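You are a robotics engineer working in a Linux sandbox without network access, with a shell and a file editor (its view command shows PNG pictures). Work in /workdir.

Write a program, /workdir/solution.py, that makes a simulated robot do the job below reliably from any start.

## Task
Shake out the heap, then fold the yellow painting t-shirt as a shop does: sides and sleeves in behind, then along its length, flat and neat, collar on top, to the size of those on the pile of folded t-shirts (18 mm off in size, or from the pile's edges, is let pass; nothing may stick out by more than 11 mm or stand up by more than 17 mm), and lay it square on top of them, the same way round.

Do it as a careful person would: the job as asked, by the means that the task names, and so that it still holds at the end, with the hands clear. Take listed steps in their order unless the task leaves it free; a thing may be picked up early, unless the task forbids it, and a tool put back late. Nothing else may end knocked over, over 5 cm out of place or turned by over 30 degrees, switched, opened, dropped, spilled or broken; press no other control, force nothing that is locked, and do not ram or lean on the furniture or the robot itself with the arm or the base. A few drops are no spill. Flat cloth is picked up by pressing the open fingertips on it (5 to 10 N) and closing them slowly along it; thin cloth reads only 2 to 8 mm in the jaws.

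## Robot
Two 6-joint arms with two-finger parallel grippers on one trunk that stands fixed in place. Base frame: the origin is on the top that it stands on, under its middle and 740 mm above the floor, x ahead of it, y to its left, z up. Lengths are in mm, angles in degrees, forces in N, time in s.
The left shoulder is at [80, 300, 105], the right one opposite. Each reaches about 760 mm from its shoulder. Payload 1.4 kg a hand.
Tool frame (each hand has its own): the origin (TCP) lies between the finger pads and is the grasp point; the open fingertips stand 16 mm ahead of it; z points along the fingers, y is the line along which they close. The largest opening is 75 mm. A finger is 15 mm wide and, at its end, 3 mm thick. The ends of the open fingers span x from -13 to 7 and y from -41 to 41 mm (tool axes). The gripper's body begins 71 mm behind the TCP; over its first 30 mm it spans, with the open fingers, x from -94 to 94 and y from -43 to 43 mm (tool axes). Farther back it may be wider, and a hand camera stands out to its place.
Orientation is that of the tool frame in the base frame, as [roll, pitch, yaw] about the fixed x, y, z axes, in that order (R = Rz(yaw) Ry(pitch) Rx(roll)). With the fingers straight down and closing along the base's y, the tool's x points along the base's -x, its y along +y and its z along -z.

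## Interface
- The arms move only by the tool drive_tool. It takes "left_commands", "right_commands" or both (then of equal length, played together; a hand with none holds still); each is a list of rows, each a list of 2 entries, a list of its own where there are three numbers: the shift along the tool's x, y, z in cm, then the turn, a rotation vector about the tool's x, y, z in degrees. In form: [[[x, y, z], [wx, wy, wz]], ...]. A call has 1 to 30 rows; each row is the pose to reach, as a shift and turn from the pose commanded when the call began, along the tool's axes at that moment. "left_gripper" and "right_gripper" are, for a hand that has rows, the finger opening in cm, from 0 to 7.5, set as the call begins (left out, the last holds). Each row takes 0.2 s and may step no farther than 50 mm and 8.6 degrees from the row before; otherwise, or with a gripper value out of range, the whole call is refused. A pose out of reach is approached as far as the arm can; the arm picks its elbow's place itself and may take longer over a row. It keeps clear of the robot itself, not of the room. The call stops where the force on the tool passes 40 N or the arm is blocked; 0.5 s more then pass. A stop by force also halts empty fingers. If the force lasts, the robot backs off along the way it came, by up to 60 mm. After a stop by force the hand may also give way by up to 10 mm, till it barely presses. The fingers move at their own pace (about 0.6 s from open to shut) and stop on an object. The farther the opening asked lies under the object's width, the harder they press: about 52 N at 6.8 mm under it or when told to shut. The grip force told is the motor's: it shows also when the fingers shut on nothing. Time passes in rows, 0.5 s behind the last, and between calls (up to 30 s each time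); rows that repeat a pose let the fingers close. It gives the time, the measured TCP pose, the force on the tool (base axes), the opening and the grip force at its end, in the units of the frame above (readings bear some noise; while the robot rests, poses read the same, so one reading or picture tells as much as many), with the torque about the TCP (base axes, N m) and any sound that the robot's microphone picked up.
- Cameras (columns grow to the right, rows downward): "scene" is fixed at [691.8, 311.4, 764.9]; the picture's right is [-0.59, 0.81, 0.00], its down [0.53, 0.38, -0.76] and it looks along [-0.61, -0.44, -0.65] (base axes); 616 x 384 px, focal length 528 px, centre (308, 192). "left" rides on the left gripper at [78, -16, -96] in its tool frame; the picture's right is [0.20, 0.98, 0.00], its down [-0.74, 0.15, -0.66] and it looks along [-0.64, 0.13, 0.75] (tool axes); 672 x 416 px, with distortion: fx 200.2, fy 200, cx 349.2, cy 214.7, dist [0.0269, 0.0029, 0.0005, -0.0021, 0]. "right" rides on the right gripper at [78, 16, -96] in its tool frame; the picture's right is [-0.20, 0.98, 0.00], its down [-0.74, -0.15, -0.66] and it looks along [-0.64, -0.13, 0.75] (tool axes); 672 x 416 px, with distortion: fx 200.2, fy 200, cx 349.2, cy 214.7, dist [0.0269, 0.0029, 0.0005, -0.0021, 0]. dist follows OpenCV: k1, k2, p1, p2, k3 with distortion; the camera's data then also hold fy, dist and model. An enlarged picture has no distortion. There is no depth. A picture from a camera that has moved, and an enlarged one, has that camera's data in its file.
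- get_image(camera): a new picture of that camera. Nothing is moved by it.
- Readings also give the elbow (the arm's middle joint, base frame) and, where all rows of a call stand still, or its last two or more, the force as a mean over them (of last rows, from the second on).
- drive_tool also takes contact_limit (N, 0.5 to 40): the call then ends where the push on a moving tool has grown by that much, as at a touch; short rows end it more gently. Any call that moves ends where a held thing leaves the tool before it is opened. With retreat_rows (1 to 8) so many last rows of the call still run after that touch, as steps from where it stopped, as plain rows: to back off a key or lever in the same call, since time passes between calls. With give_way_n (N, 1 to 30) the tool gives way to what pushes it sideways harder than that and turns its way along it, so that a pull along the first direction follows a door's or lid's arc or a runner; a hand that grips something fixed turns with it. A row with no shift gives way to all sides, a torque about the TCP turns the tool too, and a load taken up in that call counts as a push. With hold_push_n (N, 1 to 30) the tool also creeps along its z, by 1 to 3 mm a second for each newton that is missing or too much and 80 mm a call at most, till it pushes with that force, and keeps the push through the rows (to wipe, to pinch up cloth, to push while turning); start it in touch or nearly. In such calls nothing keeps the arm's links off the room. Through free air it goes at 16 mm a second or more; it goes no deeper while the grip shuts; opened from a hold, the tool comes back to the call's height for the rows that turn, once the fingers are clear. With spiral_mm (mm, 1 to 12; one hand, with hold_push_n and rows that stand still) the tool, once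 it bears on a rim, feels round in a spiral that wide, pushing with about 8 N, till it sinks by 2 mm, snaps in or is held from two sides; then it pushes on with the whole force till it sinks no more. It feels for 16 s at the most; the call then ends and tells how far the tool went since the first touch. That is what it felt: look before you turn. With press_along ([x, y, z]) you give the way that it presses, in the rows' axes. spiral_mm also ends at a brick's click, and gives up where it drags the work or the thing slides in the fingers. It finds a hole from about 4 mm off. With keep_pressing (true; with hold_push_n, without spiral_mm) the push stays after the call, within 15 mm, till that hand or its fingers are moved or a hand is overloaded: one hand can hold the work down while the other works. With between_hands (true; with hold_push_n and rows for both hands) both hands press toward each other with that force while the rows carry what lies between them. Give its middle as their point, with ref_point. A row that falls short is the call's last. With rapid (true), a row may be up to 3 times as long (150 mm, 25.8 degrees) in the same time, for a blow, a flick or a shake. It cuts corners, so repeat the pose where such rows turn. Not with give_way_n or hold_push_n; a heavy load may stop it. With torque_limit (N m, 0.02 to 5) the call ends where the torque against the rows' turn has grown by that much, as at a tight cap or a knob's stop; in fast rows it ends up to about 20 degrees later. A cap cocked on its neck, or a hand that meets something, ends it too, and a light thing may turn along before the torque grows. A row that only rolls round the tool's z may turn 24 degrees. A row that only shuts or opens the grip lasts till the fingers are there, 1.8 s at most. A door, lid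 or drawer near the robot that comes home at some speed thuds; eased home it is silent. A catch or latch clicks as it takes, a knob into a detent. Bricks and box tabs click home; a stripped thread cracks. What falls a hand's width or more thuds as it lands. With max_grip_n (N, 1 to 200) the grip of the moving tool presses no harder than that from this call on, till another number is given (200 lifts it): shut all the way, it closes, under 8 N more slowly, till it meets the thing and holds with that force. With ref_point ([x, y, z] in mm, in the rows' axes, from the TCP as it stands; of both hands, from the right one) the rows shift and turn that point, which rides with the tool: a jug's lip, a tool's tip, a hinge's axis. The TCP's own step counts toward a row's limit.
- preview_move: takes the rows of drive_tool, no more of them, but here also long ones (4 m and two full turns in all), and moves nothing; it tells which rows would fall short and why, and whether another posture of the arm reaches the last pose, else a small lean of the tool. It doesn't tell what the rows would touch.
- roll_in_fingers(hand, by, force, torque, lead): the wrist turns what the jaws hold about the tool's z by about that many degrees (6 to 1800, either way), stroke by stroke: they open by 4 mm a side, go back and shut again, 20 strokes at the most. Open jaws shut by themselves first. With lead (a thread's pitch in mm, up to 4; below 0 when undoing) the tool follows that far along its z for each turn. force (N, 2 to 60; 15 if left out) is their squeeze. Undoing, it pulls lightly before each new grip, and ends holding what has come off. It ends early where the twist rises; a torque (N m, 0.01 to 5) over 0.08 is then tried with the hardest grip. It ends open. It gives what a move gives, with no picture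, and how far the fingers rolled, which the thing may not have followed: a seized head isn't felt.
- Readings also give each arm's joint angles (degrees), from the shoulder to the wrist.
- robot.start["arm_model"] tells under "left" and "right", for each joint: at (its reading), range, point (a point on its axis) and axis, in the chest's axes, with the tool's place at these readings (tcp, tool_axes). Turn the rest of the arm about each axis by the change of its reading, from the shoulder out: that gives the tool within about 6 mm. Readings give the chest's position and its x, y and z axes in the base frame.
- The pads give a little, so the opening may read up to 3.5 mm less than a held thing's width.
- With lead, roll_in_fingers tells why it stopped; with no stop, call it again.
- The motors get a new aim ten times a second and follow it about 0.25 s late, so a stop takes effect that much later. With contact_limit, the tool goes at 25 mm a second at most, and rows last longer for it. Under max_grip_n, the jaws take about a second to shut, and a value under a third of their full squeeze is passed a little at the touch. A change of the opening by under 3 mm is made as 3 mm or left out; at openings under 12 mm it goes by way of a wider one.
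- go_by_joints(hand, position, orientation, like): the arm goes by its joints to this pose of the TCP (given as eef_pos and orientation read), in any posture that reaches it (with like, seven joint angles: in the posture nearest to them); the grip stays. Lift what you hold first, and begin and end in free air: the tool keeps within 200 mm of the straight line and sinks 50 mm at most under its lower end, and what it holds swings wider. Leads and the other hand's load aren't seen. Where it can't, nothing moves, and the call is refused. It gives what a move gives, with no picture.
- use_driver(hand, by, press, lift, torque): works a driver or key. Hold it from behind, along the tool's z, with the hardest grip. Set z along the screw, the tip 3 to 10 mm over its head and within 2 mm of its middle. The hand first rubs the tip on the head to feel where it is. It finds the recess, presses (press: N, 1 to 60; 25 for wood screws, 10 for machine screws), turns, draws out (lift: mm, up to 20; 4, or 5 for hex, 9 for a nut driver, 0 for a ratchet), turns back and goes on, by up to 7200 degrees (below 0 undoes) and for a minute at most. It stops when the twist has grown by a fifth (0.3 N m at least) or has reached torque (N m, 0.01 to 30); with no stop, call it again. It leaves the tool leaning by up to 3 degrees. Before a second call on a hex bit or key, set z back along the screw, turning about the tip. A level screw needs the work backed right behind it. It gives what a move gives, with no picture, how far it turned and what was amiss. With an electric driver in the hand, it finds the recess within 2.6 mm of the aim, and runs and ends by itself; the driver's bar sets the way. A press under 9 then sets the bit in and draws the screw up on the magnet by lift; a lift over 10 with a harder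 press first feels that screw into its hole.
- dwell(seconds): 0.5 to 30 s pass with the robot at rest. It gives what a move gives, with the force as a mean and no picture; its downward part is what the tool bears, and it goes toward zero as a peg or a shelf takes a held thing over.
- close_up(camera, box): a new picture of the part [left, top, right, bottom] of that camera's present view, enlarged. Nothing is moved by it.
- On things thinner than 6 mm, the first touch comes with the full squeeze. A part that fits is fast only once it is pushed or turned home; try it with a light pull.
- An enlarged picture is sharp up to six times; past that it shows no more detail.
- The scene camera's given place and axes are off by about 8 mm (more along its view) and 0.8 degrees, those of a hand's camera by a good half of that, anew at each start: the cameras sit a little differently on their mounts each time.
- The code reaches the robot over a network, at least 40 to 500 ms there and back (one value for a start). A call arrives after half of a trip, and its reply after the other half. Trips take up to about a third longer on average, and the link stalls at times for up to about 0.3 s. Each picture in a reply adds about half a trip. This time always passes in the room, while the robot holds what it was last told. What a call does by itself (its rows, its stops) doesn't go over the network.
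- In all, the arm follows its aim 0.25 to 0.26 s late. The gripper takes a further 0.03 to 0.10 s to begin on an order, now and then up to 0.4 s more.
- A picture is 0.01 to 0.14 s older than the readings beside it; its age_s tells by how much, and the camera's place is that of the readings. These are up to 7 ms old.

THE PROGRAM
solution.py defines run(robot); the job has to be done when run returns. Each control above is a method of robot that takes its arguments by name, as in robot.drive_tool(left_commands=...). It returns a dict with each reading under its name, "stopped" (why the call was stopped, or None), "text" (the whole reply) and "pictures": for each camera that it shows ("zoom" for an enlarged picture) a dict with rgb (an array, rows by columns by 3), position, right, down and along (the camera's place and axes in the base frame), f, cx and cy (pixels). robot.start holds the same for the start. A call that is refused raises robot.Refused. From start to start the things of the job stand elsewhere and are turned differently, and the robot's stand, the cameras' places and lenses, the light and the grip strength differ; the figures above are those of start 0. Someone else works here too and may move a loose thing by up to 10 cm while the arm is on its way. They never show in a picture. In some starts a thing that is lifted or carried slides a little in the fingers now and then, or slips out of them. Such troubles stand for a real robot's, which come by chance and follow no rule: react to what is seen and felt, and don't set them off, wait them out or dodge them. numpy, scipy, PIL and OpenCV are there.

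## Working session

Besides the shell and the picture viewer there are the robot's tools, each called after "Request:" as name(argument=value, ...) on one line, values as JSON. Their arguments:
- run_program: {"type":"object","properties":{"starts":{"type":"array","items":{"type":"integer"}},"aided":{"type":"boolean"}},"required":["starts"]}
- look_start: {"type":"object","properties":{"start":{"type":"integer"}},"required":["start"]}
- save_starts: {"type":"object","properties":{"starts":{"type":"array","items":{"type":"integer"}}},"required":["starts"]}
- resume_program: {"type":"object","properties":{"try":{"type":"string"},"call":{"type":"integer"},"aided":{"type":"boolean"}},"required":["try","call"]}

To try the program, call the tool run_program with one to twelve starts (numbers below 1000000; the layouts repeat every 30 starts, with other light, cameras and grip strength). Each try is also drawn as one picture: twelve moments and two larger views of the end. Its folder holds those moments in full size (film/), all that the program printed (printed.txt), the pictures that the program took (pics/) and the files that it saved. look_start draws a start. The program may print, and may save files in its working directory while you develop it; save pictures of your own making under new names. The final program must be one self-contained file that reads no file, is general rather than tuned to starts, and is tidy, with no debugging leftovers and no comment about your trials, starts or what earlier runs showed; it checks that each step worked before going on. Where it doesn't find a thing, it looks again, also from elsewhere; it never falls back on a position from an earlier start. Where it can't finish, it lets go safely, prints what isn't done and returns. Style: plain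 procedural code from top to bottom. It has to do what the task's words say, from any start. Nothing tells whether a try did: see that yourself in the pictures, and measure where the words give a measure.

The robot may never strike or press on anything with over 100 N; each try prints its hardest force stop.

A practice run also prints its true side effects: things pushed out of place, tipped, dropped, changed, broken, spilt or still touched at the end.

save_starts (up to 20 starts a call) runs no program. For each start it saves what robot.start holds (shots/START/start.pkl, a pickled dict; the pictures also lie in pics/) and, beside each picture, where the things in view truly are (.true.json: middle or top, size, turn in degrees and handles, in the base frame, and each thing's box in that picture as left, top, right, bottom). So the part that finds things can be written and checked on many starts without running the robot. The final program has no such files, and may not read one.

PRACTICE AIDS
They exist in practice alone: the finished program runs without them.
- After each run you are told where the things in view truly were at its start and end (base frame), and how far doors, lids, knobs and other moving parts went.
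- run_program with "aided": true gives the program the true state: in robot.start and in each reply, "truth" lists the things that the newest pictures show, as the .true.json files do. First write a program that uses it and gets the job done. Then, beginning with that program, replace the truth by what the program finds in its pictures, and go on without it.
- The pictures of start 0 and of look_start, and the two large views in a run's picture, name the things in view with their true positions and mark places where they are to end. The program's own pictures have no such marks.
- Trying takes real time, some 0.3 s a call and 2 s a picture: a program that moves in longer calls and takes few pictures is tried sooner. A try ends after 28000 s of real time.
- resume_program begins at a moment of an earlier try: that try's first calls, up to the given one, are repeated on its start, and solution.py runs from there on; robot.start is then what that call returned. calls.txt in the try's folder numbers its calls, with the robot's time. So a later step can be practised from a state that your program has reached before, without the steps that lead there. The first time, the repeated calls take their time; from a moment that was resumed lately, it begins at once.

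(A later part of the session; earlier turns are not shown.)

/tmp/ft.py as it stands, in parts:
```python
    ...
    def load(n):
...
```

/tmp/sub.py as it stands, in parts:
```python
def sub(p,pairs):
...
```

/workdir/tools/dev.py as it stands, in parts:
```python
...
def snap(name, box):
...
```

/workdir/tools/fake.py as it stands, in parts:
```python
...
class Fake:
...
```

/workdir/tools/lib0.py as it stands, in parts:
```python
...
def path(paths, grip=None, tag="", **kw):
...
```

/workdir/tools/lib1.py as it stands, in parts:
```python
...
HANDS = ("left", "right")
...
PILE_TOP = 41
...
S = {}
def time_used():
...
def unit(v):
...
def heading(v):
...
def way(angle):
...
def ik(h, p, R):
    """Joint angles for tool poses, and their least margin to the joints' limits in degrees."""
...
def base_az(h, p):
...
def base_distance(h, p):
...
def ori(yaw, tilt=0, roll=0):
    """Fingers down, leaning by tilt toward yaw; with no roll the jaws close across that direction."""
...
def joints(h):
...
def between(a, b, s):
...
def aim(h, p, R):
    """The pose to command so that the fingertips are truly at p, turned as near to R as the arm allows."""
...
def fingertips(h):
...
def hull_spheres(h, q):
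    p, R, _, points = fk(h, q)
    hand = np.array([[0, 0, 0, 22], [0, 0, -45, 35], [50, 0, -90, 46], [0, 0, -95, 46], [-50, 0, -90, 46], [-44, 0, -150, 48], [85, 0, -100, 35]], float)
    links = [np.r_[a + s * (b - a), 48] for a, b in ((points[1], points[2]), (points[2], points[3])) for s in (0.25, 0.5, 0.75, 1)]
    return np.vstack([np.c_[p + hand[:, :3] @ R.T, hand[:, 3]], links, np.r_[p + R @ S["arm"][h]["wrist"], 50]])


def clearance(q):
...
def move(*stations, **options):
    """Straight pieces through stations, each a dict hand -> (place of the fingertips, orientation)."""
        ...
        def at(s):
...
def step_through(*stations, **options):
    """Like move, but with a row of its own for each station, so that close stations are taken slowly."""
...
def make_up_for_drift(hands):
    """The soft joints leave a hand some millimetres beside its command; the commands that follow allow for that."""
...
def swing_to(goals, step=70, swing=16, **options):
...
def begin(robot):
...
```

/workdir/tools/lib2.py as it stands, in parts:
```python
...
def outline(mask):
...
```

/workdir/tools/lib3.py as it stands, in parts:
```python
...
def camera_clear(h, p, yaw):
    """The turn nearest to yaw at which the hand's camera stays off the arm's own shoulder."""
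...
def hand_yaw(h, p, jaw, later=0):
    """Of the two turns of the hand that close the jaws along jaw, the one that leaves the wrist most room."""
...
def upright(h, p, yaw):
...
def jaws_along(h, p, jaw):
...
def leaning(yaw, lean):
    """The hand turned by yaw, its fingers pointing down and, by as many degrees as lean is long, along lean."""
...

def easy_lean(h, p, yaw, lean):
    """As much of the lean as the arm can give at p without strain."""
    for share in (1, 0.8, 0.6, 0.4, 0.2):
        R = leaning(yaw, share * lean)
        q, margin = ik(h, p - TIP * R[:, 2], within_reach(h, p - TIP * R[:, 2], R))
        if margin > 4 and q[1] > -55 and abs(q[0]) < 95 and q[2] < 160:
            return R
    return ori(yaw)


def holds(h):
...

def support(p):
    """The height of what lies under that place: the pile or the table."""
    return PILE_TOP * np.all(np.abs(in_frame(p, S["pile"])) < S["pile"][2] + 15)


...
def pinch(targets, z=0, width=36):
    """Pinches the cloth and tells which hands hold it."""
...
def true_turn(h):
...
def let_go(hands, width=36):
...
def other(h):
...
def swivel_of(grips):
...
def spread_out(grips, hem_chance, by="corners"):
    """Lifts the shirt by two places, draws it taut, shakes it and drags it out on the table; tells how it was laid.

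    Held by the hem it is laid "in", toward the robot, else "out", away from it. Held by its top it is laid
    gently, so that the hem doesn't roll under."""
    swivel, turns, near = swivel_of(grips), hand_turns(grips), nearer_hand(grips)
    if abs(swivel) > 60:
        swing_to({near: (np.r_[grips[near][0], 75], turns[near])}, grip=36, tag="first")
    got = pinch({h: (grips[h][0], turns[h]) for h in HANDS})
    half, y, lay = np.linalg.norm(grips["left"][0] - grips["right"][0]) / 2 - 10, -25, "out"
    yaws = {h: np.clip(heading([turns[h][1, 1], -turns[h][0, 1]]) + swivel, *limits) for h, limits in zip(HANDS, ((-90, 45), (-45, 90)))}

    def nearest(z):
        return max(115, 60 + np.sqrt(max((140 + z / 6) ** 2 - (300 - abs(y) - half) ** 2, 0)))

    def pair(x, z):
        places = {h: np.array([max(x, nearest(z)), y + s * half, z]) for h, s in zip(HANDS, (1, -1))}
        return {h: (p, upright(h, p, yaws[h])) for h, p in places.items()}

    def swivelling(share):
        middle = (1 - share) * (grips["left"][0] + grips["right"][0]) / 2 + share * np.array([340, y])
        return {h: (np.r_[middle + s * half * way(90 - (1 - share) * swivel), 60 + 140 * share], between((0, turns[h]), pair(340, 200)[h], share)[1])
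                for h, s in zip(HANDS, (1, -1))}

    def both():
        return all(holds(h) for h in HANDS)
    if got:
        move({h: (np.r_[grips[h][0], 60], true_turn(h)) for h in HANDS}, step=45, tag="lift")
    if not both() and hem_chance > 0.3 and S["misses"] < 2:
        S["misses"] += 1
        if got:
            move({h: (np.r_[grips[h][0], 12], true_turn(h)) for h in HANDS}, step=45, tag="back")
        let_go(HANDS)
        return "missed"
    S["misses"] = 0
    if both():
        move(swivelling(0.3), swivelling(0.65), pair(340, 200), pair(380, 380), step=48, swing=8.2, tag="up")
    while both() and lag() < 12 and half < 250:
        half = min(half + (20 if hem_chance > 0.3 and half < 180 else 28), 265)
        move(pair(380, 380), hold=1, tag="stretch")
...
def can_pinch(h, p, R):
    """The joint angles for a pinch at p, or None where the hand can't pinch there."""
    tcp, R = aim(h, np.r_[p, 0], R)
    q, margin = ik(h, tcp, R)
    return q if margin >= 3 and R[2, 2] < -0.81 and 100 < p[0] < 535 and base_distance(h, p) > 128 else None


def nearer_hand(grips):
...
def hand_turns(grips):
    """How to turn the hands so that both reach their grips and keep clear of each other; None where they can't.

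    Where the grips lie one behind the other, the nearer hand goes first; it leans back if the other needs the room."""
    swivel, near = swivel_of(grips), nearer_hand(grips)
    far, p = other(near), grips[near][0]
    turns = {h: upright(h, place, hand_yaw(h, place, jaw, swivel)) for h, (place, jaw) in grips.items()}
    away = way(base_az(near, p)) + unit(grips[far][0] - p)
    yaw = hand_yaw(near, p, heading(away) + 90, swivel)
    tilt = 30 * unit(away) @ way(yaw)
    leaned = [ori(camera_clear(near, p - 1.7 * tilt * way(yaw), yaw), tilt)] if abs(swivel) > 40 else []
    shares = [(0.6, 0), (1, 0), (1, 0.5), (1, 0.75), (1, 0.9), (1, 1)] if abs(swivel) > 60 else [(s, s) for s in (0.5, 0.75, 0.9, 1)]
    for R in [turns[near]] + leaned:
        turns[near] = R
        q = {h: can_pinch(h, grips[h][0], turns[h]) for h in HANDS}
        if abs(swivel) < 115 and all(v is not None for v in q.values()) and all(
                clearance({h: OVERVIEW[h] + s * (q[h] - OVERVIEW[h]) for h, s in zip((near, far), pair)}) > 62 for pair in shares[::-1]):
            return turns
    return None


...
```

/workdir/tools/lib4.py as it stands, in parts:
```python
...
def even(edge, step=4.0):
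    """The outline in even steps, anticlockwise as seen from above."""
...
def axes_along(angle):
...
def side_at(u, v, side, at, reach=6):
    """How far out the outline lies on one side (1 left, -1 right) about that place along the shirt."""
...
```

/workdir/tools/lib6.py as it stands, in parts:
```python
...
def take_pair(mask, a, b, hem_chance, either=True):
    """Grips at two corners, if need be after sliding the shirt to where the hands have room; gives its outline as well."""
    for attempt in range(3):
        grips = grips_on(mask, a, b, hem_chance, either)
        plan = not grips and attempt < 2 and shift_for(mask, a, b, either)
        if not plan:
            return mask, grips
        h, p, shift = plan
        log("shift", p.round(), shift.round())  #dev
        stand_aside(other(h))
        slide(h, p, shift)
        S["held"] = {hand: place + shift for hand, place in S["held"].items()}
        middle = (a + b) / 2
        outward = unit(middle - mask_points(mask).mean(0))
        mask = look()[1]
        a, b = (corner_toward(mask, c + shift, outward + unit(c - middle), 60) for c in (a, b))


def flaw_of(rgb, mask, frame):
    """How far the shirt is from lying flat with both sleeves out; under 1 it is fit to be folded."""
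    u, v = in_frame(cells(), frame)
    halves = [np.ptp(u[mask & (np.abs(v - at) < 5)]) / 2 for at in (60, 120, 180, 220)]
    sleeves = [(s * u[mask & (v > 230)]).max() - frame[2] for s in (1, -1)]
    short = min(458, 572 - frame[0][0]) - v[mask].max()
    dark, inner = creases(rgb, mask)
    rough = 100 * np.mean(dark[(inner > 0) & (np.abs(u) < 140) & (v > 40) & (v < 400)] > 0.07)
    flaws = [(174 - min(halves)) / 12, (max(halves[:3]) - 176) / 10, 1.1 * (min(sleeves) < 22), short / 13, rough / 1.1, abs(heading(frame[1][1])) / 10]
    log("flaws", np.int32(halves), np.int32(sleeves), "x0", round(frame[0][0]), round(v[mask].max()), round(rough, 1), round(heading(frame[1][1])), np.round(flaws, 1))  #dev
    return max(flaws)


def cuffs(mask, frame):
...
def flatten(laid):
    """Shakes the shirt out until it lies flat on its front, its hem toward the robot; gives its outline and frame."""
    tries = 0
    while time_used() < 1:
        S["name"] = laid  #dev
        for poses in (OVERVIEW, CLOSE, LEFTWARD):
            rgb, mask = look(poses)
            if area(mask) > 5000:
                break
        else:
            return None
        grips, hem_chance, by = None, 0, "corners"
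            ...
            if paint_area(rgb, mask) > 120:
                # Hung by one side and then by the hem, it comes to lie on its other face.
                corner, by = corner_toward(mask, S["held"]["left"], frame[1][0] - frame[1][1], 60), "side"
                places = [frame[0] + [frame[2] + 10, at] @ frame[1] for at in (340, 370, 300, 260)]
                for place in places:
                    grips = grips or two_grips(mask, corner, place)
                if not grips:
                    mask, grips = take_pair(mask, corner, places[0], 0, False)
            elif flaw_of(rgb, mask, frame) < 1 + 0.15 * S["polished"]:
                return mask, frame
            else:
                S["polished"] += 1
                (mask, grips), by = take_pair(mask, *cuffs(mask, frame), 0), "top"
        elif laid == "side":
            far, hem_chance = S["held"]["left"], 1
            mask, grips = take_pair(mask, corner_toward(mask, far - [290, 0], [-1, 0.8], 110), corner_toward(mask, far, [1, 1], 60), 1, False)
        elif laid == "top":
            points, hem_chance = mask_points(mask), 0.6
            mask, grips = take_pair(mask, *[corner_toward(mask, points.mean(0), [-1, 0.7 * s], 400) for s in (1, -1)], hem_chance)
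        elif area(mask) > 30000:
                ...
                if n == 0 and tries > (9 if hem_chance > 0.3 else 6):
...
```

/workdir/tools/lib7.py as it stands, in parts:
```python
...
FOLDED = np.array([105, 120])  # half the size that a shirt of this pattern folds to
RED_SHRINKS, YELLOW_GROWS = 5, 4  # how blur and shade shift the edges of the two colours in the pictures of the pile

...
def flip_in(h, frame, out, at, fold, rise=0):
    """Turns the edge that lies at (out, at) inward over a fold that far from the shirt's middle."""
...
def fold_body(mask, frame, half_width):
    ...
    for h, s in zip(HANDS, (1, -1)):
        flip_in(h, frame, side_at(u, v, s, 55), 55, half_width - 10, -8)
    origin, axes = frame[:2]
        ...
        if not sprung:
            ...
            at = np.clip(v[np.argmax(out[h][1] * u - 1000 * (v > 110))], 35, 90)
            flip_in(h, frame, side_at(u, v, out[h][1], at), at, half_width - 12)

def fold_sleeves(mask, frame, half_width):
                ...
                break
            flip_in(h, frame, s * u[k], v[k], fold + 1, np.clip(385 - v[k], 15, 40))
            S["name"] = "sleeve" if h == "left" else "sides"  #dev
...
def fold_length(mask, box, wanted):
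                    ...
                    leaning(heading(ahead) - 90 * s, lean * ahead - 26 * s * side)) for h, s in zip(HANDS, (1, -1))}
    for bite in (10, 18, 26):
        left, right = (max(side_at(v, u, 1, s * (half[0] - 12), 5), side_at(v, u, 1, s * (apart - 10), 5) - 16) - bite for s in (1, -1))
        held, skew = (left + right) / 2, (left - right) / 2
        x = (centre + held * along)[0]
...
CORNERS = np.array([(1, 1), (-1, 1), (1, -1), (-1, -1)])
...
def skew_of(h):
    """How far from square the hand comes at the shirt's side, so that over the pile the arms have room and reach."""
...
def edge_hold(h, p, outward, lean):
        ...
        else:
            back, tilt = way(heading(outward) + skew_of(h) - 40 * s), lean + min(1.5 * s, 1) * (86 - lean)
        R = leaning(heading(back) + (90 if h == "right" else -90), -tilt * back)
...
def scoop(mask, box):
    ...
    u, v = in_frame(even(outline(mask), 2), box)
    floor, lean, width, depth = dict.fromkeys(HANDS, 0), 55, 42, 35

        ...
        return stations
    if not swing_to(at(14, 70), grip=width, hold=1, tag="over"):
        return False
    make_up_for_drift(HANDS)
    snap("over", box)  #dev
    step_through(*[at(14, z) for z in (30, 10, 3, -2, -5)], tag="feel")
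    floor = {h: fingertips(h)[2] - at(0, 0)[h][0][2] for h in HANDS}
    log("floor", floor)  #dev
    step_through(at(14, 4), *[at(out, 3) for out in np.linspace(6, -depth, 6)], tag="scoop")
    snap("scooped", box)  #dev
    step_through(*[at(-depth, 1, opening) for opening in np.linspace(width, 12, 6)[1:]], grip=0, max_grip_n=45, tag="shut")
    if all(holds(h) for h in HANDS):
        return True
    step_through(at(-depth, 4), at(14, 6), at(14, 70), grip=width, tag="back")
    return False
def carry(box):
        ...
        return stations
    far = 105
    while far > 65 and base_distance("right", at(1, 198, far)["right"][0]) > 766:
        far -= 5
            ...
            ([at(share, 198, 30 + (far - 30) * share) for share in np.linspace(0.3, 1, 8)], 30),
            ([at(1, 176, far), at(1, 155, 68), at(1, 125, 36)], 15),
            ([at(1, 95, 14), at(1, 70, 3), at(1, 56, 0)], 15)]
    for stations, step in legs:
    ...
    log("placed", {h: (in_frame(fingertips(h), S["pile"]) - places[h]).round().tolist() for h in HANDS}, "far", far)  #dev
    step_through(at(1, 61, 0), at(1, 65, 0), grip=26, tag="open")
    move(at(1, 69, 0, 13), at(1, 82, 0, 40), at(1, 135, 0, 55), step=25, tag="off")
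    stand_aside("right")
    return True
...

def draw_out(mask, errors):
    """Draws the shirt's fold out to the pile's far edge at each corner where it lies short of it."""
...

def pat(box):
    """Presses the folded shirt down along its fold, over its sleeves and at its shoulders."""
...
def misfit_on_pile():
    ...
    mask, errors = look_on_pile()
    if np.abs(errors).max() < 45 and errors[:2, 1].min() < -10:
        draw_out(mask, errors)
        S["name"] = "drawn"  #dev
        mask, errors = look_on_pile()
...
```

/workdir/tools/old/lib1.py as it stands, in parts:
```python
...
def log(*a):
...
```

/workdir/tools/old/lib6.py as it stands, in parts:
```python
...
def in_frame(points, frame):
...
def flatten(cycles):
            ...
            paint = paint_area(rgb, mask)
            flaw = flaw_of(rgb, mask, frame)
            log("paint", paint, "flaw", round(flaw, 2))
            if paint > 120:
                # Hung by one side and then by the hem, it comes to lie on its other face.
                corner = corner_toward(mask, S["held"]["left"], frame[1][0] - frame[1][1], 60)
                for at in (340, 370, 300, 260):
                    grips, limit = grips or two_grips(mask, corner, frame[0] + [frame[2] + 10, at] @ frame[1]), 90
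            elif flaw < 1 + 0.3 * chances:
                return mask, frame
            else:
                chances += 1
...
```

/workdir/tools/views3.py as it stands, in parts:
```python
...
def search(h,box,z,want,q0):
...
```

```bash
cd /workdir && cp -r tools /tmp/tools_032 && cat > /tmp/e1.py <<'E'
import sys;sys.path.insert(0,'/tmp')
from sub import sub
T='/workdir/tools/'
sub(T+'lib1.py',[
('''links, np.r_[p + R @ S["arm"][h]["wrist"], 50]])''','''links, np.r_[p + R @ S["arm"][h]["wrist"], 50], np.r_[points[4], 43]])'''),
])
sub(T+'lib3.py',[
('''def easy_lean(''','''def apart(places, yaws):
    """Both hands upright at their places, or leaning apart as far as the arms need to keep clear of each other."""
    line = unit((places["left"] - places["right"])[:2])
    for lean in np.arange(0, 33, 4)[:, None] * line:
        station = {h: (places[h], leaning(camera_clear(h, places[h][:2] + 1.9 * s * lean, yaws[h]), -s * lean)) for h, s in zip(HANDS, (1, -1))}
        if clearance({h: ik(h, *aim(h, *station[h]))[0] for h in HANDS}) > 68:
            break
    return station


def easy_lean('''),
('''def support(p):
    """The height of what lies under that place: the pile or the table."""
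    return PILE_TOP * np.all(np.abs(in_frame(p, S["pile"])) < S["pile"][2] + 15)
''','''def beside_pile(p):
    """How far a place lies outside the pile's outline."""
    return np.max(np.abs(in_frame(p, S["pile"])) - S["pile"][2])


def support(p):
    """The height of what lies under that place: the pile or the table."""
    return PILE_TOP * (beside_pile(p) < 15)
'''),
('''    yaws = {h: np.clip(heading([turns[h][1, 1], -turns[h][0, 1]]) + swivel, *limits) for h, limits in zip(HANDS, ((-90, 45), (-45, 90)))}

    def nearest(z):
        return max(115, 60 + np.sqrt(max((140 + z / 6) ** 2 - (300 - abs(y) - half) ** 2, 0)))

    def pair(x, z):
        places = {h: np.array([max(x, nearest(z)), y + s * half, z]) for h, s in zip(HANDS, (1, -1))}
        return {h: (p, upright(h, p, yaws[h])) for h, p in places.items()}
''','''    first_yaws = {h: heading([turns[h][1, 1], -turns[h][0, 1]]) for h in HANDS}
    yaws = {h: np.clip(first_yaws[h] + swivel, *limits) for h, limits in zip(HANDS, ((-90, 45), (-45, 90)))}

    def nearest(z):
        return max(115, 301 - 1.2 * half, 60 + np.sqrt(max((140 + z / 6) ** 2 - (300 - abs(y) - half) ** 2, 0)))

    def pair(x, z):
        return apart({h: np.array([max(x, nearest(z)), y + s * half, z]) for h, s in zip(HANDS, (1, -1))}, yaws)
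'''),
('''        return {h: (np.r_[middle + s * half * way(90 - (1 - share) * swivel), 60 + 140 * share], between((0, turns[h]), pair(340, 200)[h], share)[1])
                for h, s in zip(HANDS, (1, -1))}
''','''        return apart({h: np.r_[middle + s * half * way(90 - (1 - share) * swivel), 60 + 140 * share] for h, s in zip(HANDS, (1, -1))},
                     {h: first_yaws[h] + share * (yaws[h] - first_yaws[h]) for h in HANDS})
'''),
('''move({h: (np.r_[grips[h][0], 60], true_turn(h)) for h in HANDS}, step=45, tag="lift")''','''move({h: (np.r_[grips[h][0], 60 + support(grips[h][0])], true_turn(h)) for h in HANDS}, step=45, tag="lift")'''),
('''move({h: (np.r_[grips[h][0], 12], true_turn(h)) for h in HANDS}, step=45, tag="back")''','''move({h: (np.r_[grips[h][0], 14 + support(grips[h][0])], true_turn(h)) for h in HANDS}, step=45, tag="back")'''),
('''and base_distance(h, p) > 128 else None''','''and base_distance(h, p) > 128 and abs(beside_pile(p)) > 28 else None'''),
('''    Where the grips lie one behind the other, the nearer hand goes first; it leans back if the other needs the room."""
    swivel, near = swivel_of(grips), nearer_hand(grips)
    far, p = other(near), grips[near][0]
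    turns = {h: upright(h, place, hand_yaw(h, place, jaw, swivel)) for h, (place, jaw) in grips.items()}
    away = way(base_az(near, p)) + unit(grips[far][0] - p)
    yaw = hand_yaw(near, p, heading(away) + 90, swivel)
    tilt = 30 * unit(away) @ way(yaw)
    leaned = [ori(camera_clear(near, p - 1.7 * tilt * way(yaw), yaw), tilt)] if abs(swivel) > 40 else []
    shares = [(0.6, 0), (1, 0), (1, 0.5), (1, 0.75), (1, 0.9), (1, 1)] if abs(swivel) > 60 else [(s, s) for s in (0.5, 0.75, 0.9, 1)]
    for R in [turns[near]] + leaned:
        turns[near] = R
        q =''','''    They lean apart where they need the room. Where the grips lie one behind the other, the nearer hand goes first."""
    swivel, near = swivel_of(grips), nearer_hand(grips)
    far, line = other(near), unit(grips["left"][0] - grips["right"][0])

    def tilted(h, jaw, lean):
        yaw = hand_yaw(h, grips[h][0], jaw, swivel)
        tilt = lean @ way(yaw)
        return ori(camera_clear(h, grips[h][0] - 1.7 * tilt * way(yaw), yaw), tilt)
    choices = [{h: tilted(h, grips[h][1], -s * lean * line) for h, s in zip(HANDS, (1, -1))} for lean in (0, 7, 15)]
    if abs(swivel) > 40:
        away = unit(way(base_az(near, grips[near][0])) + unit(grips[far][0] - grips[near][0]))
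        choices.append({near: tilted(near, heading(away) + 90, 30 * away), far: choices[0][far]})
    shares = [(0.6, 0), (1, 0), (1, 0.5), (1, 0.75), (1, 0.9), (1, 1)] if abs(swivel) > 60 else [(s, s) for s in (0.5, 0.75, 0.9, 1)]
    for turns in choices:
        q ='''),
])
sub(T+'lib6.py',[
('''1.1 * (min(sleeves) < 22), short''','''1.1 * (min(sleeves) < 22), 9 * (max(sleeves) < 15), short'''),
('''            elif flaw_of(rgb, mask, frame) < 1 + 0.15 * S["polished"]:
                return mask, frame
            else:
                S["polished"] += 1
                (mask, grips), by = take_pair(mask, *cuffs(mask, frame), 0), "top"
''','''            else:
                flaw = flaw_of(rgb, mask, frame)
                if flaw < 1 + 0.15 * min(S["polished"], 4):
                    return mask, frame
                S["polished"] += 1
                twisted = flaw >= 9 and last_flaw >= 9
                if not twisted and S["polished"] % 5:
                    (mask, grips), by = take_pair(mask, *cuffs(mask, frame), 0), "top"
                last_flaw = 0 if twisted else flaw
'''),
('''    tries = 0
    while time_used() < 1:''','''    tries, last_flaw = 0, 0
    while time_used() < 1:'''),
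])
sub(T+'lib7.py',[
('RED_SHRINKS, YELLOW_GROWS = 5, 4','RED_SHRINKS, YELLOW_GROWS = 5, 2'),
('''        flip_in(h, frame, side_at(u, v, s, 55), 55, half_width - 10, -8)''','''        out = side_at(u, v, s, 45)
        flip_in(h, frame, out, 45, half_width - 5 + 0.4 * (170 - out))'''),
('''at, half_width - 12)''','''at, half_width - 8)'''),
('''flip_in(h, frame, s * u[k], v[k], fold + 1, np.clip(385 - v[k], 15, 40))''','''flip_in(h, frame, s * u[k], v[k], fold + 4, np.clip(360 - v[k], 12, 25))'''),
('''    for bite in (10, 18, 26):
        left, right = (max(side_at(v, u, 1, s * (half[0] - 12), 5), side_at(v, u, 1, s * (apart - 10), 5) - 16) - bite for s in (1, -1))
''','''
    def shoulder(s):
        """Where along the shirt a pinch takes the turned-in sleeve along with the shoulder."""
        corner = np.argmax(s * u + 0.6 * v)
        return min(side_at(v, u, 1, s * apart, 5) - 12, v[corner] - 0.4 * max(s * u[corner] - apart, 0) - 3)
    for bite in (0, 8, 16):
        left, right = shoulder(1) - bite, shoulder(-1) - bite
'''),
('''            back, tilt = way(heading(outward) + skew_of(h) - 40 * s), lean + min(1.5 * s, 1) * (86 - lean)''',
 '''            back, tilt = way(heading(outward) + skew_of(h) - 40 * s), lean + min(1.5 * s, 1) * (86 - lean) * (base_distance(h, p) > 560)'''),
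('''floor, lean, width, depth = dict.fromkeys(HANDS, 0), 55, 42, 35''','''floor, lean, width, depth = dict.fromkeys(HANDS, 9), 55, 42, 28'''),
('''    if not swing_to(at(14, 70), grip=width, hold=1, tag="over"):
        return False
    make_up_for_drift(HANDS)
    snap("over", box)  #dev
    step_through(*[at(14, z) for z in (30, 10, 3, -2, -5)], tag="feel")
    floor = {h: fingertips(h)[2] - at(0, 0)[h][0][2] for h in HANDS}
    log("floor", floor)  #dev
    step_through(at(14, 4), *[at(out, 3) for out in np.linspace(6, -depth, 6)], tag="scoop")
    snap("scooped", box)  #dev
    step_through(*[at(-depth, 1, opening) for opening in np.linspace(width, 12, 6)[1:]], grip=0, max_grip_n=45, tag="shut")
    if all(holds(h) for h in HANDS):
        return True
''','''    if not swing_to(at(14, 60), grip=width, hold=1, tag="over"):
        return False
    make_up_for_drift(HANDS)
    for heights in [(25, 9, 2, -3, -7)] + 3 * [(-3, -5, -7)]:
        step_through(*[at(14, z) for z in heights], tag="feel")
        above = {h: fingertips(h)[2] - at(14, 0)[h][0][2] for h in HANDS}
        floor = {h: floor[h] + above[h] for h in HANDS}
        log("floor", {h: round(floor[h], 1) for h in HANDS})  #dev
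        if min(above.values()) > -3.5 and not S["last"]["stopped"]:
            break
    if max(floor.values()) < 15 and step_through(at(14, 4), *[at(out, 3) for out in np.linspace(6, -depth, 6)], tag="scoop"):
        snap("scooped", box)  #dev
        step_through(*[at(-depth, 1, opening) for opening in np.linspace(width, 12, 6)[1:]], grip=0, max_grip_n=45, tag="shut")
        if all(3.5 < S["last"][h + "_opening"] < 30 for h in HANDS):
            return True
'''),
('''    far = 105
''','''    far = 115
'''),
('''            ([at(1, 176, far), at(1, 155, 68), at(1, 125, 36)], 15),
            ([at(1, 95, 14), at(1, 70, 3), at(1, 56, 0)], 15)]''','''            ([at(1, 176, far), at(1, 155, min(far, 82)), at(1, 125, 52), at(1, 95, 30), at(1, 70, 19), at(1, 58, 16)], 15),
            ([at(1, 57, 0)], 8)]'''),
('''    step_through(at(1, 61, 0), at(1, 65, 0), grip=26, tag="open")
    move(at(1, 69, 0, 13), at(1, 82, 0, 40), at(1, 135, 0, 55), step=25, tag="off")
''','''    # The right hand holds the shirt in place while the left, which stands steeper, draws out.
    for h in HANDS:
        step_through(*[{h: at(1, z, 0)[h]} for z in (61, 65)], grip=26, tag="open")
        move(*[{h: at(1, z, 0, back)[h]} for z, back in ((69, 13), (82, 40), (135, 55))], step=25, tag="off")
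'''),
])
s=open(T+'lib7.py').read()
a=s.index('def draw_out(');b=s.index('def pat(')
s=s[:a]+'''def needs_of(errors):
    """How far each corner has to go outward, across and along, for the shirt to lie in the middle of the pile."""
    return np.c_[errors[[1, 0, 3, 2], 0] - errors[:, 0], errors[[2, 3, 0, 1], 1] - errors[:, 1]] / 2


def draw_out(mask, errors):
    """Draws the shirt outward, across or along, by the corners that lie farthest inside the pile's edges."""
    centre, axes, half = S["pile"]
    places, needs = in_frame(even(outline(mask), 2), S["pile"]), needs_of(errors)
    k = np.argmax(needs.max(0))
    for signs, need in zip(CORNERS, needs[:, k]):
        if need > 5:
            beside, outward = signs[1 - k] * (half[1 - k] - 42), signs[k] * axes[k]
            p = centre + beside * axes[1 - k] + (side_at(places[k], places[1 - k], signs[k], beside, 14) - 16) * outward
            R = jaws_along("left", p, heading(outward))
            log("draw", signs, k, round(need))  #dev
            if pinch({"left": (p, R)}, 3, 34):
                step_through(*[{"left": (np.r_[p + share * (need + 5) * outward, PILE_TOP + 10], R)} for share in (0, 0.35, 0.7, 1, 1)], tag="draw")
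            let_go(["left"], 26)


'''+s[b:]
open(T+'lib7.py','w').write(s)
sub(T+'lib7.py',[
('''    if np.abs(errors).max() < 45 and errors[:2, 1].min() < -10:
        draw_out(mask, errors)
''','''    for attempt in range(3):
        if not 11 < np.abs(errors).max() < 48 or needs_of(errors).max() < 7.5:
            break
        draw_out(mask, errors)
'''),
])
E
python3 /tmp/e1.py && sh mk.sh && python3 tools/dry.py 86 | tail -5; cat /tmp/g3.py; python3 /tmp/r2.py
```

```text
Done: the t-shirt lies folded on the pile.
86 clock 311.8000000000002 [390.0, 431.0] 9.0
import sys,pickle,numpy as np,cv2,glob,os,re,time
sys.path.insert(0,'/workdir/tools');import fake
os.makedirs('/tmp/f_start5',exist_ok=True);os.chdir('/tmp/f_start5')
M=fake.load();F=fake.Fake(M,5);M.begin(F);M.S['dry']=1
M.S['pile']=(np.array([350.,400]),M.axes_along(0),np.array([100,116.]));M.S['pile_edge']=300
V=pickle.load(open('/workdir/view/views.pkl','rb'))
rec=[];d0=M.drive
def drive(paths,**k):
    for i in range(len(next(iter(paths.values())))):
        qm={h:M.ik(h,*paths[h][min(i,len(paths[h])-1)]) if h in paths else (M.joints(h),99) for h in M.HANDS}
        rec.append((k.get('tag'),qm['left'][1],qm['right'][1],M.clearance({h:qm[h][0] for h in M.HANDS})))
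    return d0(paths,**k)
M.drive=drive
def go(k,g,*a):
    if not g: print(k,None);return
    M.swing_to(M.OVERVIEW);rec.clear();t=M.hand_turns(g);M.spread_out(g,*a)
    w=min(rec,key=lambda r:r[3])
    print(k,{h:(np.int32(p).tolist(),round(j),round(np.degrees(np.arccos(min(1,-t[h][2,2]))))) for h,(p,j) in g.items()},round(M.swivel_of(g)),w[0],round(w[3]),np.min([r[1:3] for r in rec],0).round())
for k in [k for k in V if k[:3] in('031','025') and k.endswith('_in')]:
    v=V[k];mask=v['mask']
    if M.paint_area(v['rgb'],mask)<120: continue
    frame=M.shirt_frame(mask,v['held']['left'],v['held']['right'])
    if not frame or not 145<frame[2]<182: continue
    corner=M.corner_toward(mask,v['held']['left'],frame[1][0]-frame[1][1],60);g=None
    for at in(340,370,300,260): g=g or M.two_grips(mask,corner,frame[0]+[frame[2]+10,at]@frame[1])
    go(k,g,0,'side')
for k in V:
  if k[:3] in('031','025') and k.endswith('_side'):
    v=V[k];mask=v['mask'];far=v['held']['left']
    go(k,M.grips_on(mask,M.corner_toward(mask, far - [290, 0], [-1, 0.8], 110),M.corner_toward(mask, far, [1, 1], 60),1,False),1)
0 [357 412] 7.0 [ 5.1 12.3 98.2] 33.4 32.2
1 [322 417] 8.0 [ 5.  10.4 94.3] 33.2 32.2
2 [346 387] -4.0 [ 5.   9.8 87.7] 33.2 32.2
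3 [324 383] -7.0 [ 5.   8.4 87. ] 33.6 32.2
4 [377 358] -9.0 [ 5.   8.3 93.1] 33.2 32.2
5 [380 424] -1.0 [ 5.1  6.  84.4] 33.4 32.2
6 [323 410] -8.0 [ 5.1  9.4 71.2] 33.4 32.2
7 [367 352] -3.0 [ 5.3 11.1 91.5] 33.2 32.2
8 [331 463] 1.0 [ 5.   7.  51.4] 33.4 32.2
9 [368 426] 4.0 [ 5.3 10.6 84.9] 33.2 32.2
10 [310 400] 10.0 [ 5.   8.2 93. ] 33.2 32.2
11 [336 338] -2.0 [ 5.4  5.8 98.2] 32.8 32.2
12 [330 361] -11.0 [ 5.3  7.3 87.8] 33.2 32.2
13 [368 339] -13.0 [ 5.   7.8 88.7] 33.4 32.2
14 [336 415] 3.0 [ 5.   5.3 86.7] 33.4 32.2
15 [329 342] 27.0 [ 5.2 16.4 98.2] 34.2 32.2
16 [325 445] -16.0 [ 5.   6.7 28.3] 33.4 32.2
17 [357 429] 4.0 [ 5.   9.4 76.1] 33.2 32.2
18 [343 411] -7.0 [ 5.1  5.1 86.8] 33.6 32.2
19 [339 429] -6.0 [ 5.   5.1 78.2] 33.4 32.2
20 [378 331] -4.0 [ 5.3  9.  98.2] 33.4 32.2
21 [379 379] -11.0 [ 5.2  7.3 72.9] 33.6 32.2
22 [334 450] -21.0 [ 5.   6.6 29.1] 34.0 32.2
23 [359 364] 21.0 [ 5.2  8.8 98.2] 33.4 32.2
24 [375 373] 0.0 [ 5.1  5.6 88. ] 33.8 32.2
25 [333 325] -16.0 [ 5.   5.4 84.7] 33.0 32.2
26 [390 431] 9.0 [ 5.   5.  98.2] 32.4 32.2
27 [368 417] 17.0 [ 5.  10.2 98.2] 32.8 32.2
28 [393 401] 6.0 [ 5.   5.5 86.8] 33.4 32.2
29 [334 375] 16.0 [ 5.   6.4 98.2] 33.4 32.2
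```

```bash
cd /workdir && cat > /tmp/g4.py <<'E'
import sys,pickle,numpy as np,cv2,glob,os,re,time
sys.path.insert(0,'/workdir/tools');import fake
os.makedirs('/tmp/f_start5',exist_ok=True);os.chdir('/tmp/f_start5')
M=fake.load();F=fake.Fake(M,5);M.begin(F);M.S['dry']=1;M.log=lambda *a:0;M.show=lambda *a:0
M.S['pile']=(np.array([350.,420]),M.axes_along(0),np.array([100,116.]))
rec=[];d0=M.drive
def drive(paths,**k):
    for i in range(len(next(iter(paths.values())))):
        qm={h:M.ik(h,*paths[h][min(i,len(paths[h])-1)]) if h in paths else (M.joints(h),99) for h in M.HANDS}
        cam=min(M.base_distance(h,M.hull_spheres(h,qm[h][0])[6]) if M.hull_spheres(h,qm[h][0])[6][2]<260 else 999 for h in M.HANDS)
        rec.append((k.get('tag'),qm['left'][1],qm['right'][1],M.clearance({h:qm[h][0] for h in M.HANDS}),cam))
    return d0(paths,**k)
M.drive=drive
rng=np.random.default_rng(0);n=0;bad=0;W=[]
for f in sorted(glob.glob('/workdir/runs/032_start*/log.txt')):
    t=open(f).read()
    for m in re.finditer(r'^grips (\S+) (\{.*\})((?:\n(?!VIEW).*)*)',t,re.M):
        g={h:(np.array(p,float),j) for h,(p,j) in eval(m.group(2)).items()};hf=re.search(r'^half (\d+)',m.group(3),re.M)
        if not hf: continue
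        half=int(hf.group(1));M.S['pile_edge']=rng.uniform(200,330)
        for h in M.HANDS: M.S['offsets'][h]=np.radians(rng.normal(0,1,6)*[1,2.5,2.5,3,.4,.4])
        M.lag=lambda: 2*max(0,(M.S['cmd']['left'][0]-M.S['cmd']['right'][0])[1]/2-half+4)
        n+=1;tu=M.hand_turns(g)
        if not tu: print(f[14:-8],'rejected',m.group(2));continue
        M.swing_to(M.OVERVIEW,grip=75);rec.clear();r=M.spread_out(g,float(m.group(1)));M.swing_to(M.OVERVIEW,tag='look')
        w=min(rec,key=lambda r:r[3]);c=min(rec,key=lambda r:r[4]);W.append((w[3],c[4]))
        if w[3]<60 or c[4]<98 or np.min([r[1:3] for r in rec])<1: print(f[14:-8],m.group(2),half,r,round(M.swivel_of(g)),w[0],round(w[3]),'cam',c[0],round(c[4]),np.min([r[1:3] for r in rec],0).round())
print(n,np.percentile(W,[0,5,25,50],axis=0).round())
E
python3 /tmp/g4.py
```

```text
032_start106 {'left': ([455, -171], 40), 'right': ([179, -155], 46)} 163 in 93 over 68 cam down 79 [5. 5.]
032_start106 {'left': ([286, 106], -6), 'right': ([244, -150], -6)} 157 in 9 up 73 cam look 79 [5. 5.]
032_start106 {'left': ([259, 158], 0), 'right': ([257, -131], 0)} 171 in 0 off 82 cam look 84 [5. 4.]
032_start112 {'left': ([262, 128], -1), 'right': ([261, -159], -1)} 170 in 0 up 75 cam look 83 [5. 4.]
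032_start112 rejected {'left': ([172, 121], -49), 'right': ([489, 154], 137)}
032_start112 {'left': ([218, 143], -4), 'right': ([197, -136], -4)} 180 in 4 up 85 cam look 82 [5. 4.]
032_start112 {'left': ([128, 114], -44), 'right': ([434, 138], 139)} 166 out -94 over 58 cam up 140 [4. 5.]
032_start116 {'left': ([252, 93], 7), 'right': ([282, -170], 7)} 160 in -7 look 66 cam look 79 [6. 4.]
032_start116 {'left': ([321, 115], 4), 'right': ([343, -174], 4)} 183 in -4 press 65 cam look 87 [5. 5.]
032_start116 {'left': ([341, 126], 3), 'right': ([355, -150], 3)} 180 in -3 press 66 cam look 82 [5. 4.]
032_start116 rejected {'left': ([442, 43], -111), 'right': ([444, -160], 99)}
032_start117 {'left': ([221, 159], -3), 'right': ([200, -132], -3)} 170 in 4 up 74 cam look 89 [5. 5.]
032_start117 {'left': ([425, 78], -167), 'right': ([489, -186], -167)} 178 in -14 press 67 cam look 87 [5. 3.]
032_start117 {'left': ([235, 146], -4), 'right': ([218, -142], -4)} 170 in 3 up 73 cam look 78 [5. 3.]
032_start60 {'left': ([237, 174], -63), 'right': ([181, -71], 122)} 194 in 13 up 89 cam look 79 [5. 5.]
032_start60 {'left': ([213, 166], -5), 'right': ([179, -134], -5)} 201 in 6 press 64 cam look 84 [5. 4.]
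032_start60 {'left': ([270, 172], -42), 'right': ([259, -87], 44)} 150 in 2 up 74 cam look 93 [5. 5.]
032_start60 {'left': ([208, 145], -4), 'right': ([187, -144], -4)} 166 in 4 down 71 cam look 80 [5. 4.]
032_start61 {'left': ([214, 168], 1), 'right': ([219, -119], 1)} 169 in -1 off 80 cam look 89 [5. 5.]
032_start61 {'left': ([205, 140], -1), 'right': ([203, -143], -1)} 167 in 0 lay 69 cam look 78 [5. 5.]
032_start61 {'left': ([209, 136], 5), 'right': ([233, -154], 5)} 169 in -5 off 76 cam look 87 [5. 4.]
032_start62 {'left': ([234, 210], -18), 'right': ([154, -48], -18)} 163 in 17 down 68 cam look 74 [5. 5.]
032_start62 {'left': ([197, 135], -1), 'right': ([190, -146], -1)} 166 in 1 down 69 cam look 81 [5. 4.]
032_start62 {'left': ([270, 187], 5), 'right': ([289, -91], 5)} 162 in -4 up 72 cam look 81 [5. 5.]
032_start62 {'left': ([246, 128], -2), 'right': ([234, -162], -2)} 169 in 2 press 65 cam look 78 [5. 5.]
032_start63 {'left': ([244, 154], -8), 'right': ([207, -133], -8)} 171 in 7 up 78 cam look 79 [5. 3.]
032_start63 {'left': ([238, 138], -5), 'right': ([215, -157], -5)} 175 in 4 off 84 cam look 80 [5. 4.]
032_start63 {'left': ([268, -85], 54), 'right': ([474, -237], 54)} 171 in -54 over 58 cam look 134 [5. 4.]
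032_start63 {'left': ([233, 95], -30), 'right': ([495, 103], 133)} 152 in -92 lift 59 cam down 159 [5. 5.]
032_start63 {'left': ([208, 140], -2), 'right': ([202, -135], -2)} 164 in 1 down 68 cam look 74 [5. 4.]
032_start64 {'left': ([374, -239], 30), 'right': ([168, -153], 20)} 175 in 113 lift 63 cam look 85 [5. 4.]
032_start64 {'left': ([278, 235], -14), 'right': ([202, -46], -14)} 173 in 15 lift 79 cam look 79 [5. 4.]
032_start64 {'left': ([453, 185], -114), 'right': ([299, -32], 5)} 161 in 35 over 99 cam look 78 [5. 5.]
032_start64 rejected {'left': ([250, 39], -66), 'right': ([445, 26], -47)}
032_start64 {'left': ([141, -44], -44), 'right': ([194, -273], 138)} 136 in -13 down 72 cam over 66 [5. 5.]
032_start66 {'left': ([223, 167], -2), 'right': ([208, -141], -2)} 182 in 3 lift 63 cam look 80 [5. 3.]
032_start66 {'left': ([235, 151], 1), 'right': ([237, -150], 1)} 178 in 0 up 75 cam look 85 [5. 4.]
032_start66 {'left': ([432, -191], 37), 'right': ([186, -214], 44)} 171 in 85 press 76 cam down 93 [6. 5.]
032_start67 {'left': ([232, 80], -3), 'right': ([222, -205], -3)} 182 in 2 up 76 cam look 87 [5. 3.]
032_start67 {'left': ([228, 112], 0), 'right': ([227, -202], 0)} 184 in 0 press 71 cam look 77 [5. 4.]
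032_start98 {'left': ([528, 35], 61), 'right': ([469, -167], 103)} 125 in 16 down 72 cam down 94 [5. 5.]
032_start98 {'left': ([497, 32], 59), 'right': ([466, -185], 125)} 131 in 8 down 71 cam down 95 [5. 5.]
032_start98 {'left': ([244, 140], 1), 'right': ([245, -144], 1)} 163 in 0 lift 68 cam look 74 [5. 5.]
032_start98 rejected {'left': ([269, 84], -63), 'right': ([486, 82], 132)}
032_start98 {'left': ([311, 219], -20), 'right': ([212, -33], -20)} 162 in 21 look 70 cam look 84 [6. 5.]
133 [[ 58.  66.]
 [ 63.  78.]
 [ 68.  89.]
 [ 74. 144.]]
```

```bash
cd /workdir && grep -H -E "^(shift|slide)" runs/032_start6[246]/log.txt | cut -c1-170; (W=300 C=6 F=17 L=20 python3 tools/seq.py 032 62; cp view/a.png /tmp/a1.png; W=300 C=6 F=6 L=9 python3 tools/seq.py 032 64 106; cp view/a.png /tmp/a2.png; W=300 C=6 F=20 L=25 python3 tools/seq.py 032 66 64; cp view/a.png /tmp/a3.png;  W=300 C=6 F=3 L=17 python3 tools/seq.py 032 67); python3 -c "
import cv2,numpy as np
cv2.imwrite('view/a.png',np.vstack([cv2.imread(f) for f in ('/tmp/a1.png','/tmp/a2.png','/tmp/a3.png','view/a.png')]))"
```

```text
runs/032_start62/log.txt:slide t=221.4/1210 | r [136  -9  21] e[-4  2 -3]/1 tilt3 F[2 3 8] o24.3 g0 c172 
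runs/032_start62/log.txt:shift [266. 186.] [-55.   0.]
runs/032_start62/log.txt:slide t=348.1/1863 | l [212 185  19] e[-1  1 -1]/0 tilt3 F[ 1 -1  1] o23.9 g0 c379 
runs/032_start62/log.txt:shift [236. 188.] [-55.   0.]
runs/032_start62/log.txt:slide t=360.6/1888 | l [182 187  19] e[-1  1 -1]/0 tilt3 F[ 1 -1  0] o24.3 g0 c372 
runs/032_start62/log.txt:slide t=500.5/2845 | r [137 -10  24] e[-5  3 -6]/1 tilt3 F[3 2 7] o23.6 g0 c174 
runs/032_start64/log.txt:shift [ 276. -150.] [-90.   0.]
runs/032_start64/log.txt:slide t=114.5/582 | r [ 197 -153   22] e[-11   3  -4]/3 tilt5 F[ 4  3 15] o22.5 g0 c326 
runs/032_start64/log.txt:shift [ 202. -154.] [-55.   0.]
runs/032_start64/log.txt:slide t=129.3/616 | r [ 158 -156   22] e[-11   2  -4]/4 tilt6 F[ 3  1 18] o22.3 g0 c320 
runs/032_start64/log.txt:slide t=344.2/1772 | l [136 -16  20] e[-4 -4 -2]/1 tilt3 F[ 2 -2  6] o22.7 g0 c151 
runs/032_start64/log.txt:shift [ 190. -110.] [   0. -155.]
runs/032_start64/log.txt:slide t=550.5/2976 | r [ 199 -259   22] e[-9 -6 -3]/3 tilt3 F[ 1  6 18] o23.0 g0 c434 
runs/032_start66/log.txt:slide t=267.7/1410 | r [138  -2  22] e[-6  4 -4]/2 tilt0 F[3 1 7] o24.0 g0 c177 
runs/032_start66/log.txt:shift [ 260. -204.] [-55.   0.]
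runs/032_start66/log.txt:slide t=547.0/2994 | r [ 211 -205   18] e[-6  1  0]/2 tilt2 F[3 0 6] o24.3 g0 c393 
runs/032_start66/log.txt:shift [ 240. -224.] [-55.   0.]
runs/032_start66/log.txt:slide t=561.4/3027 | r [ 190 -221   19] e[-5 -3 -1]/1 tilt2 F[1 1 2] o23.7 g0 c405 
```

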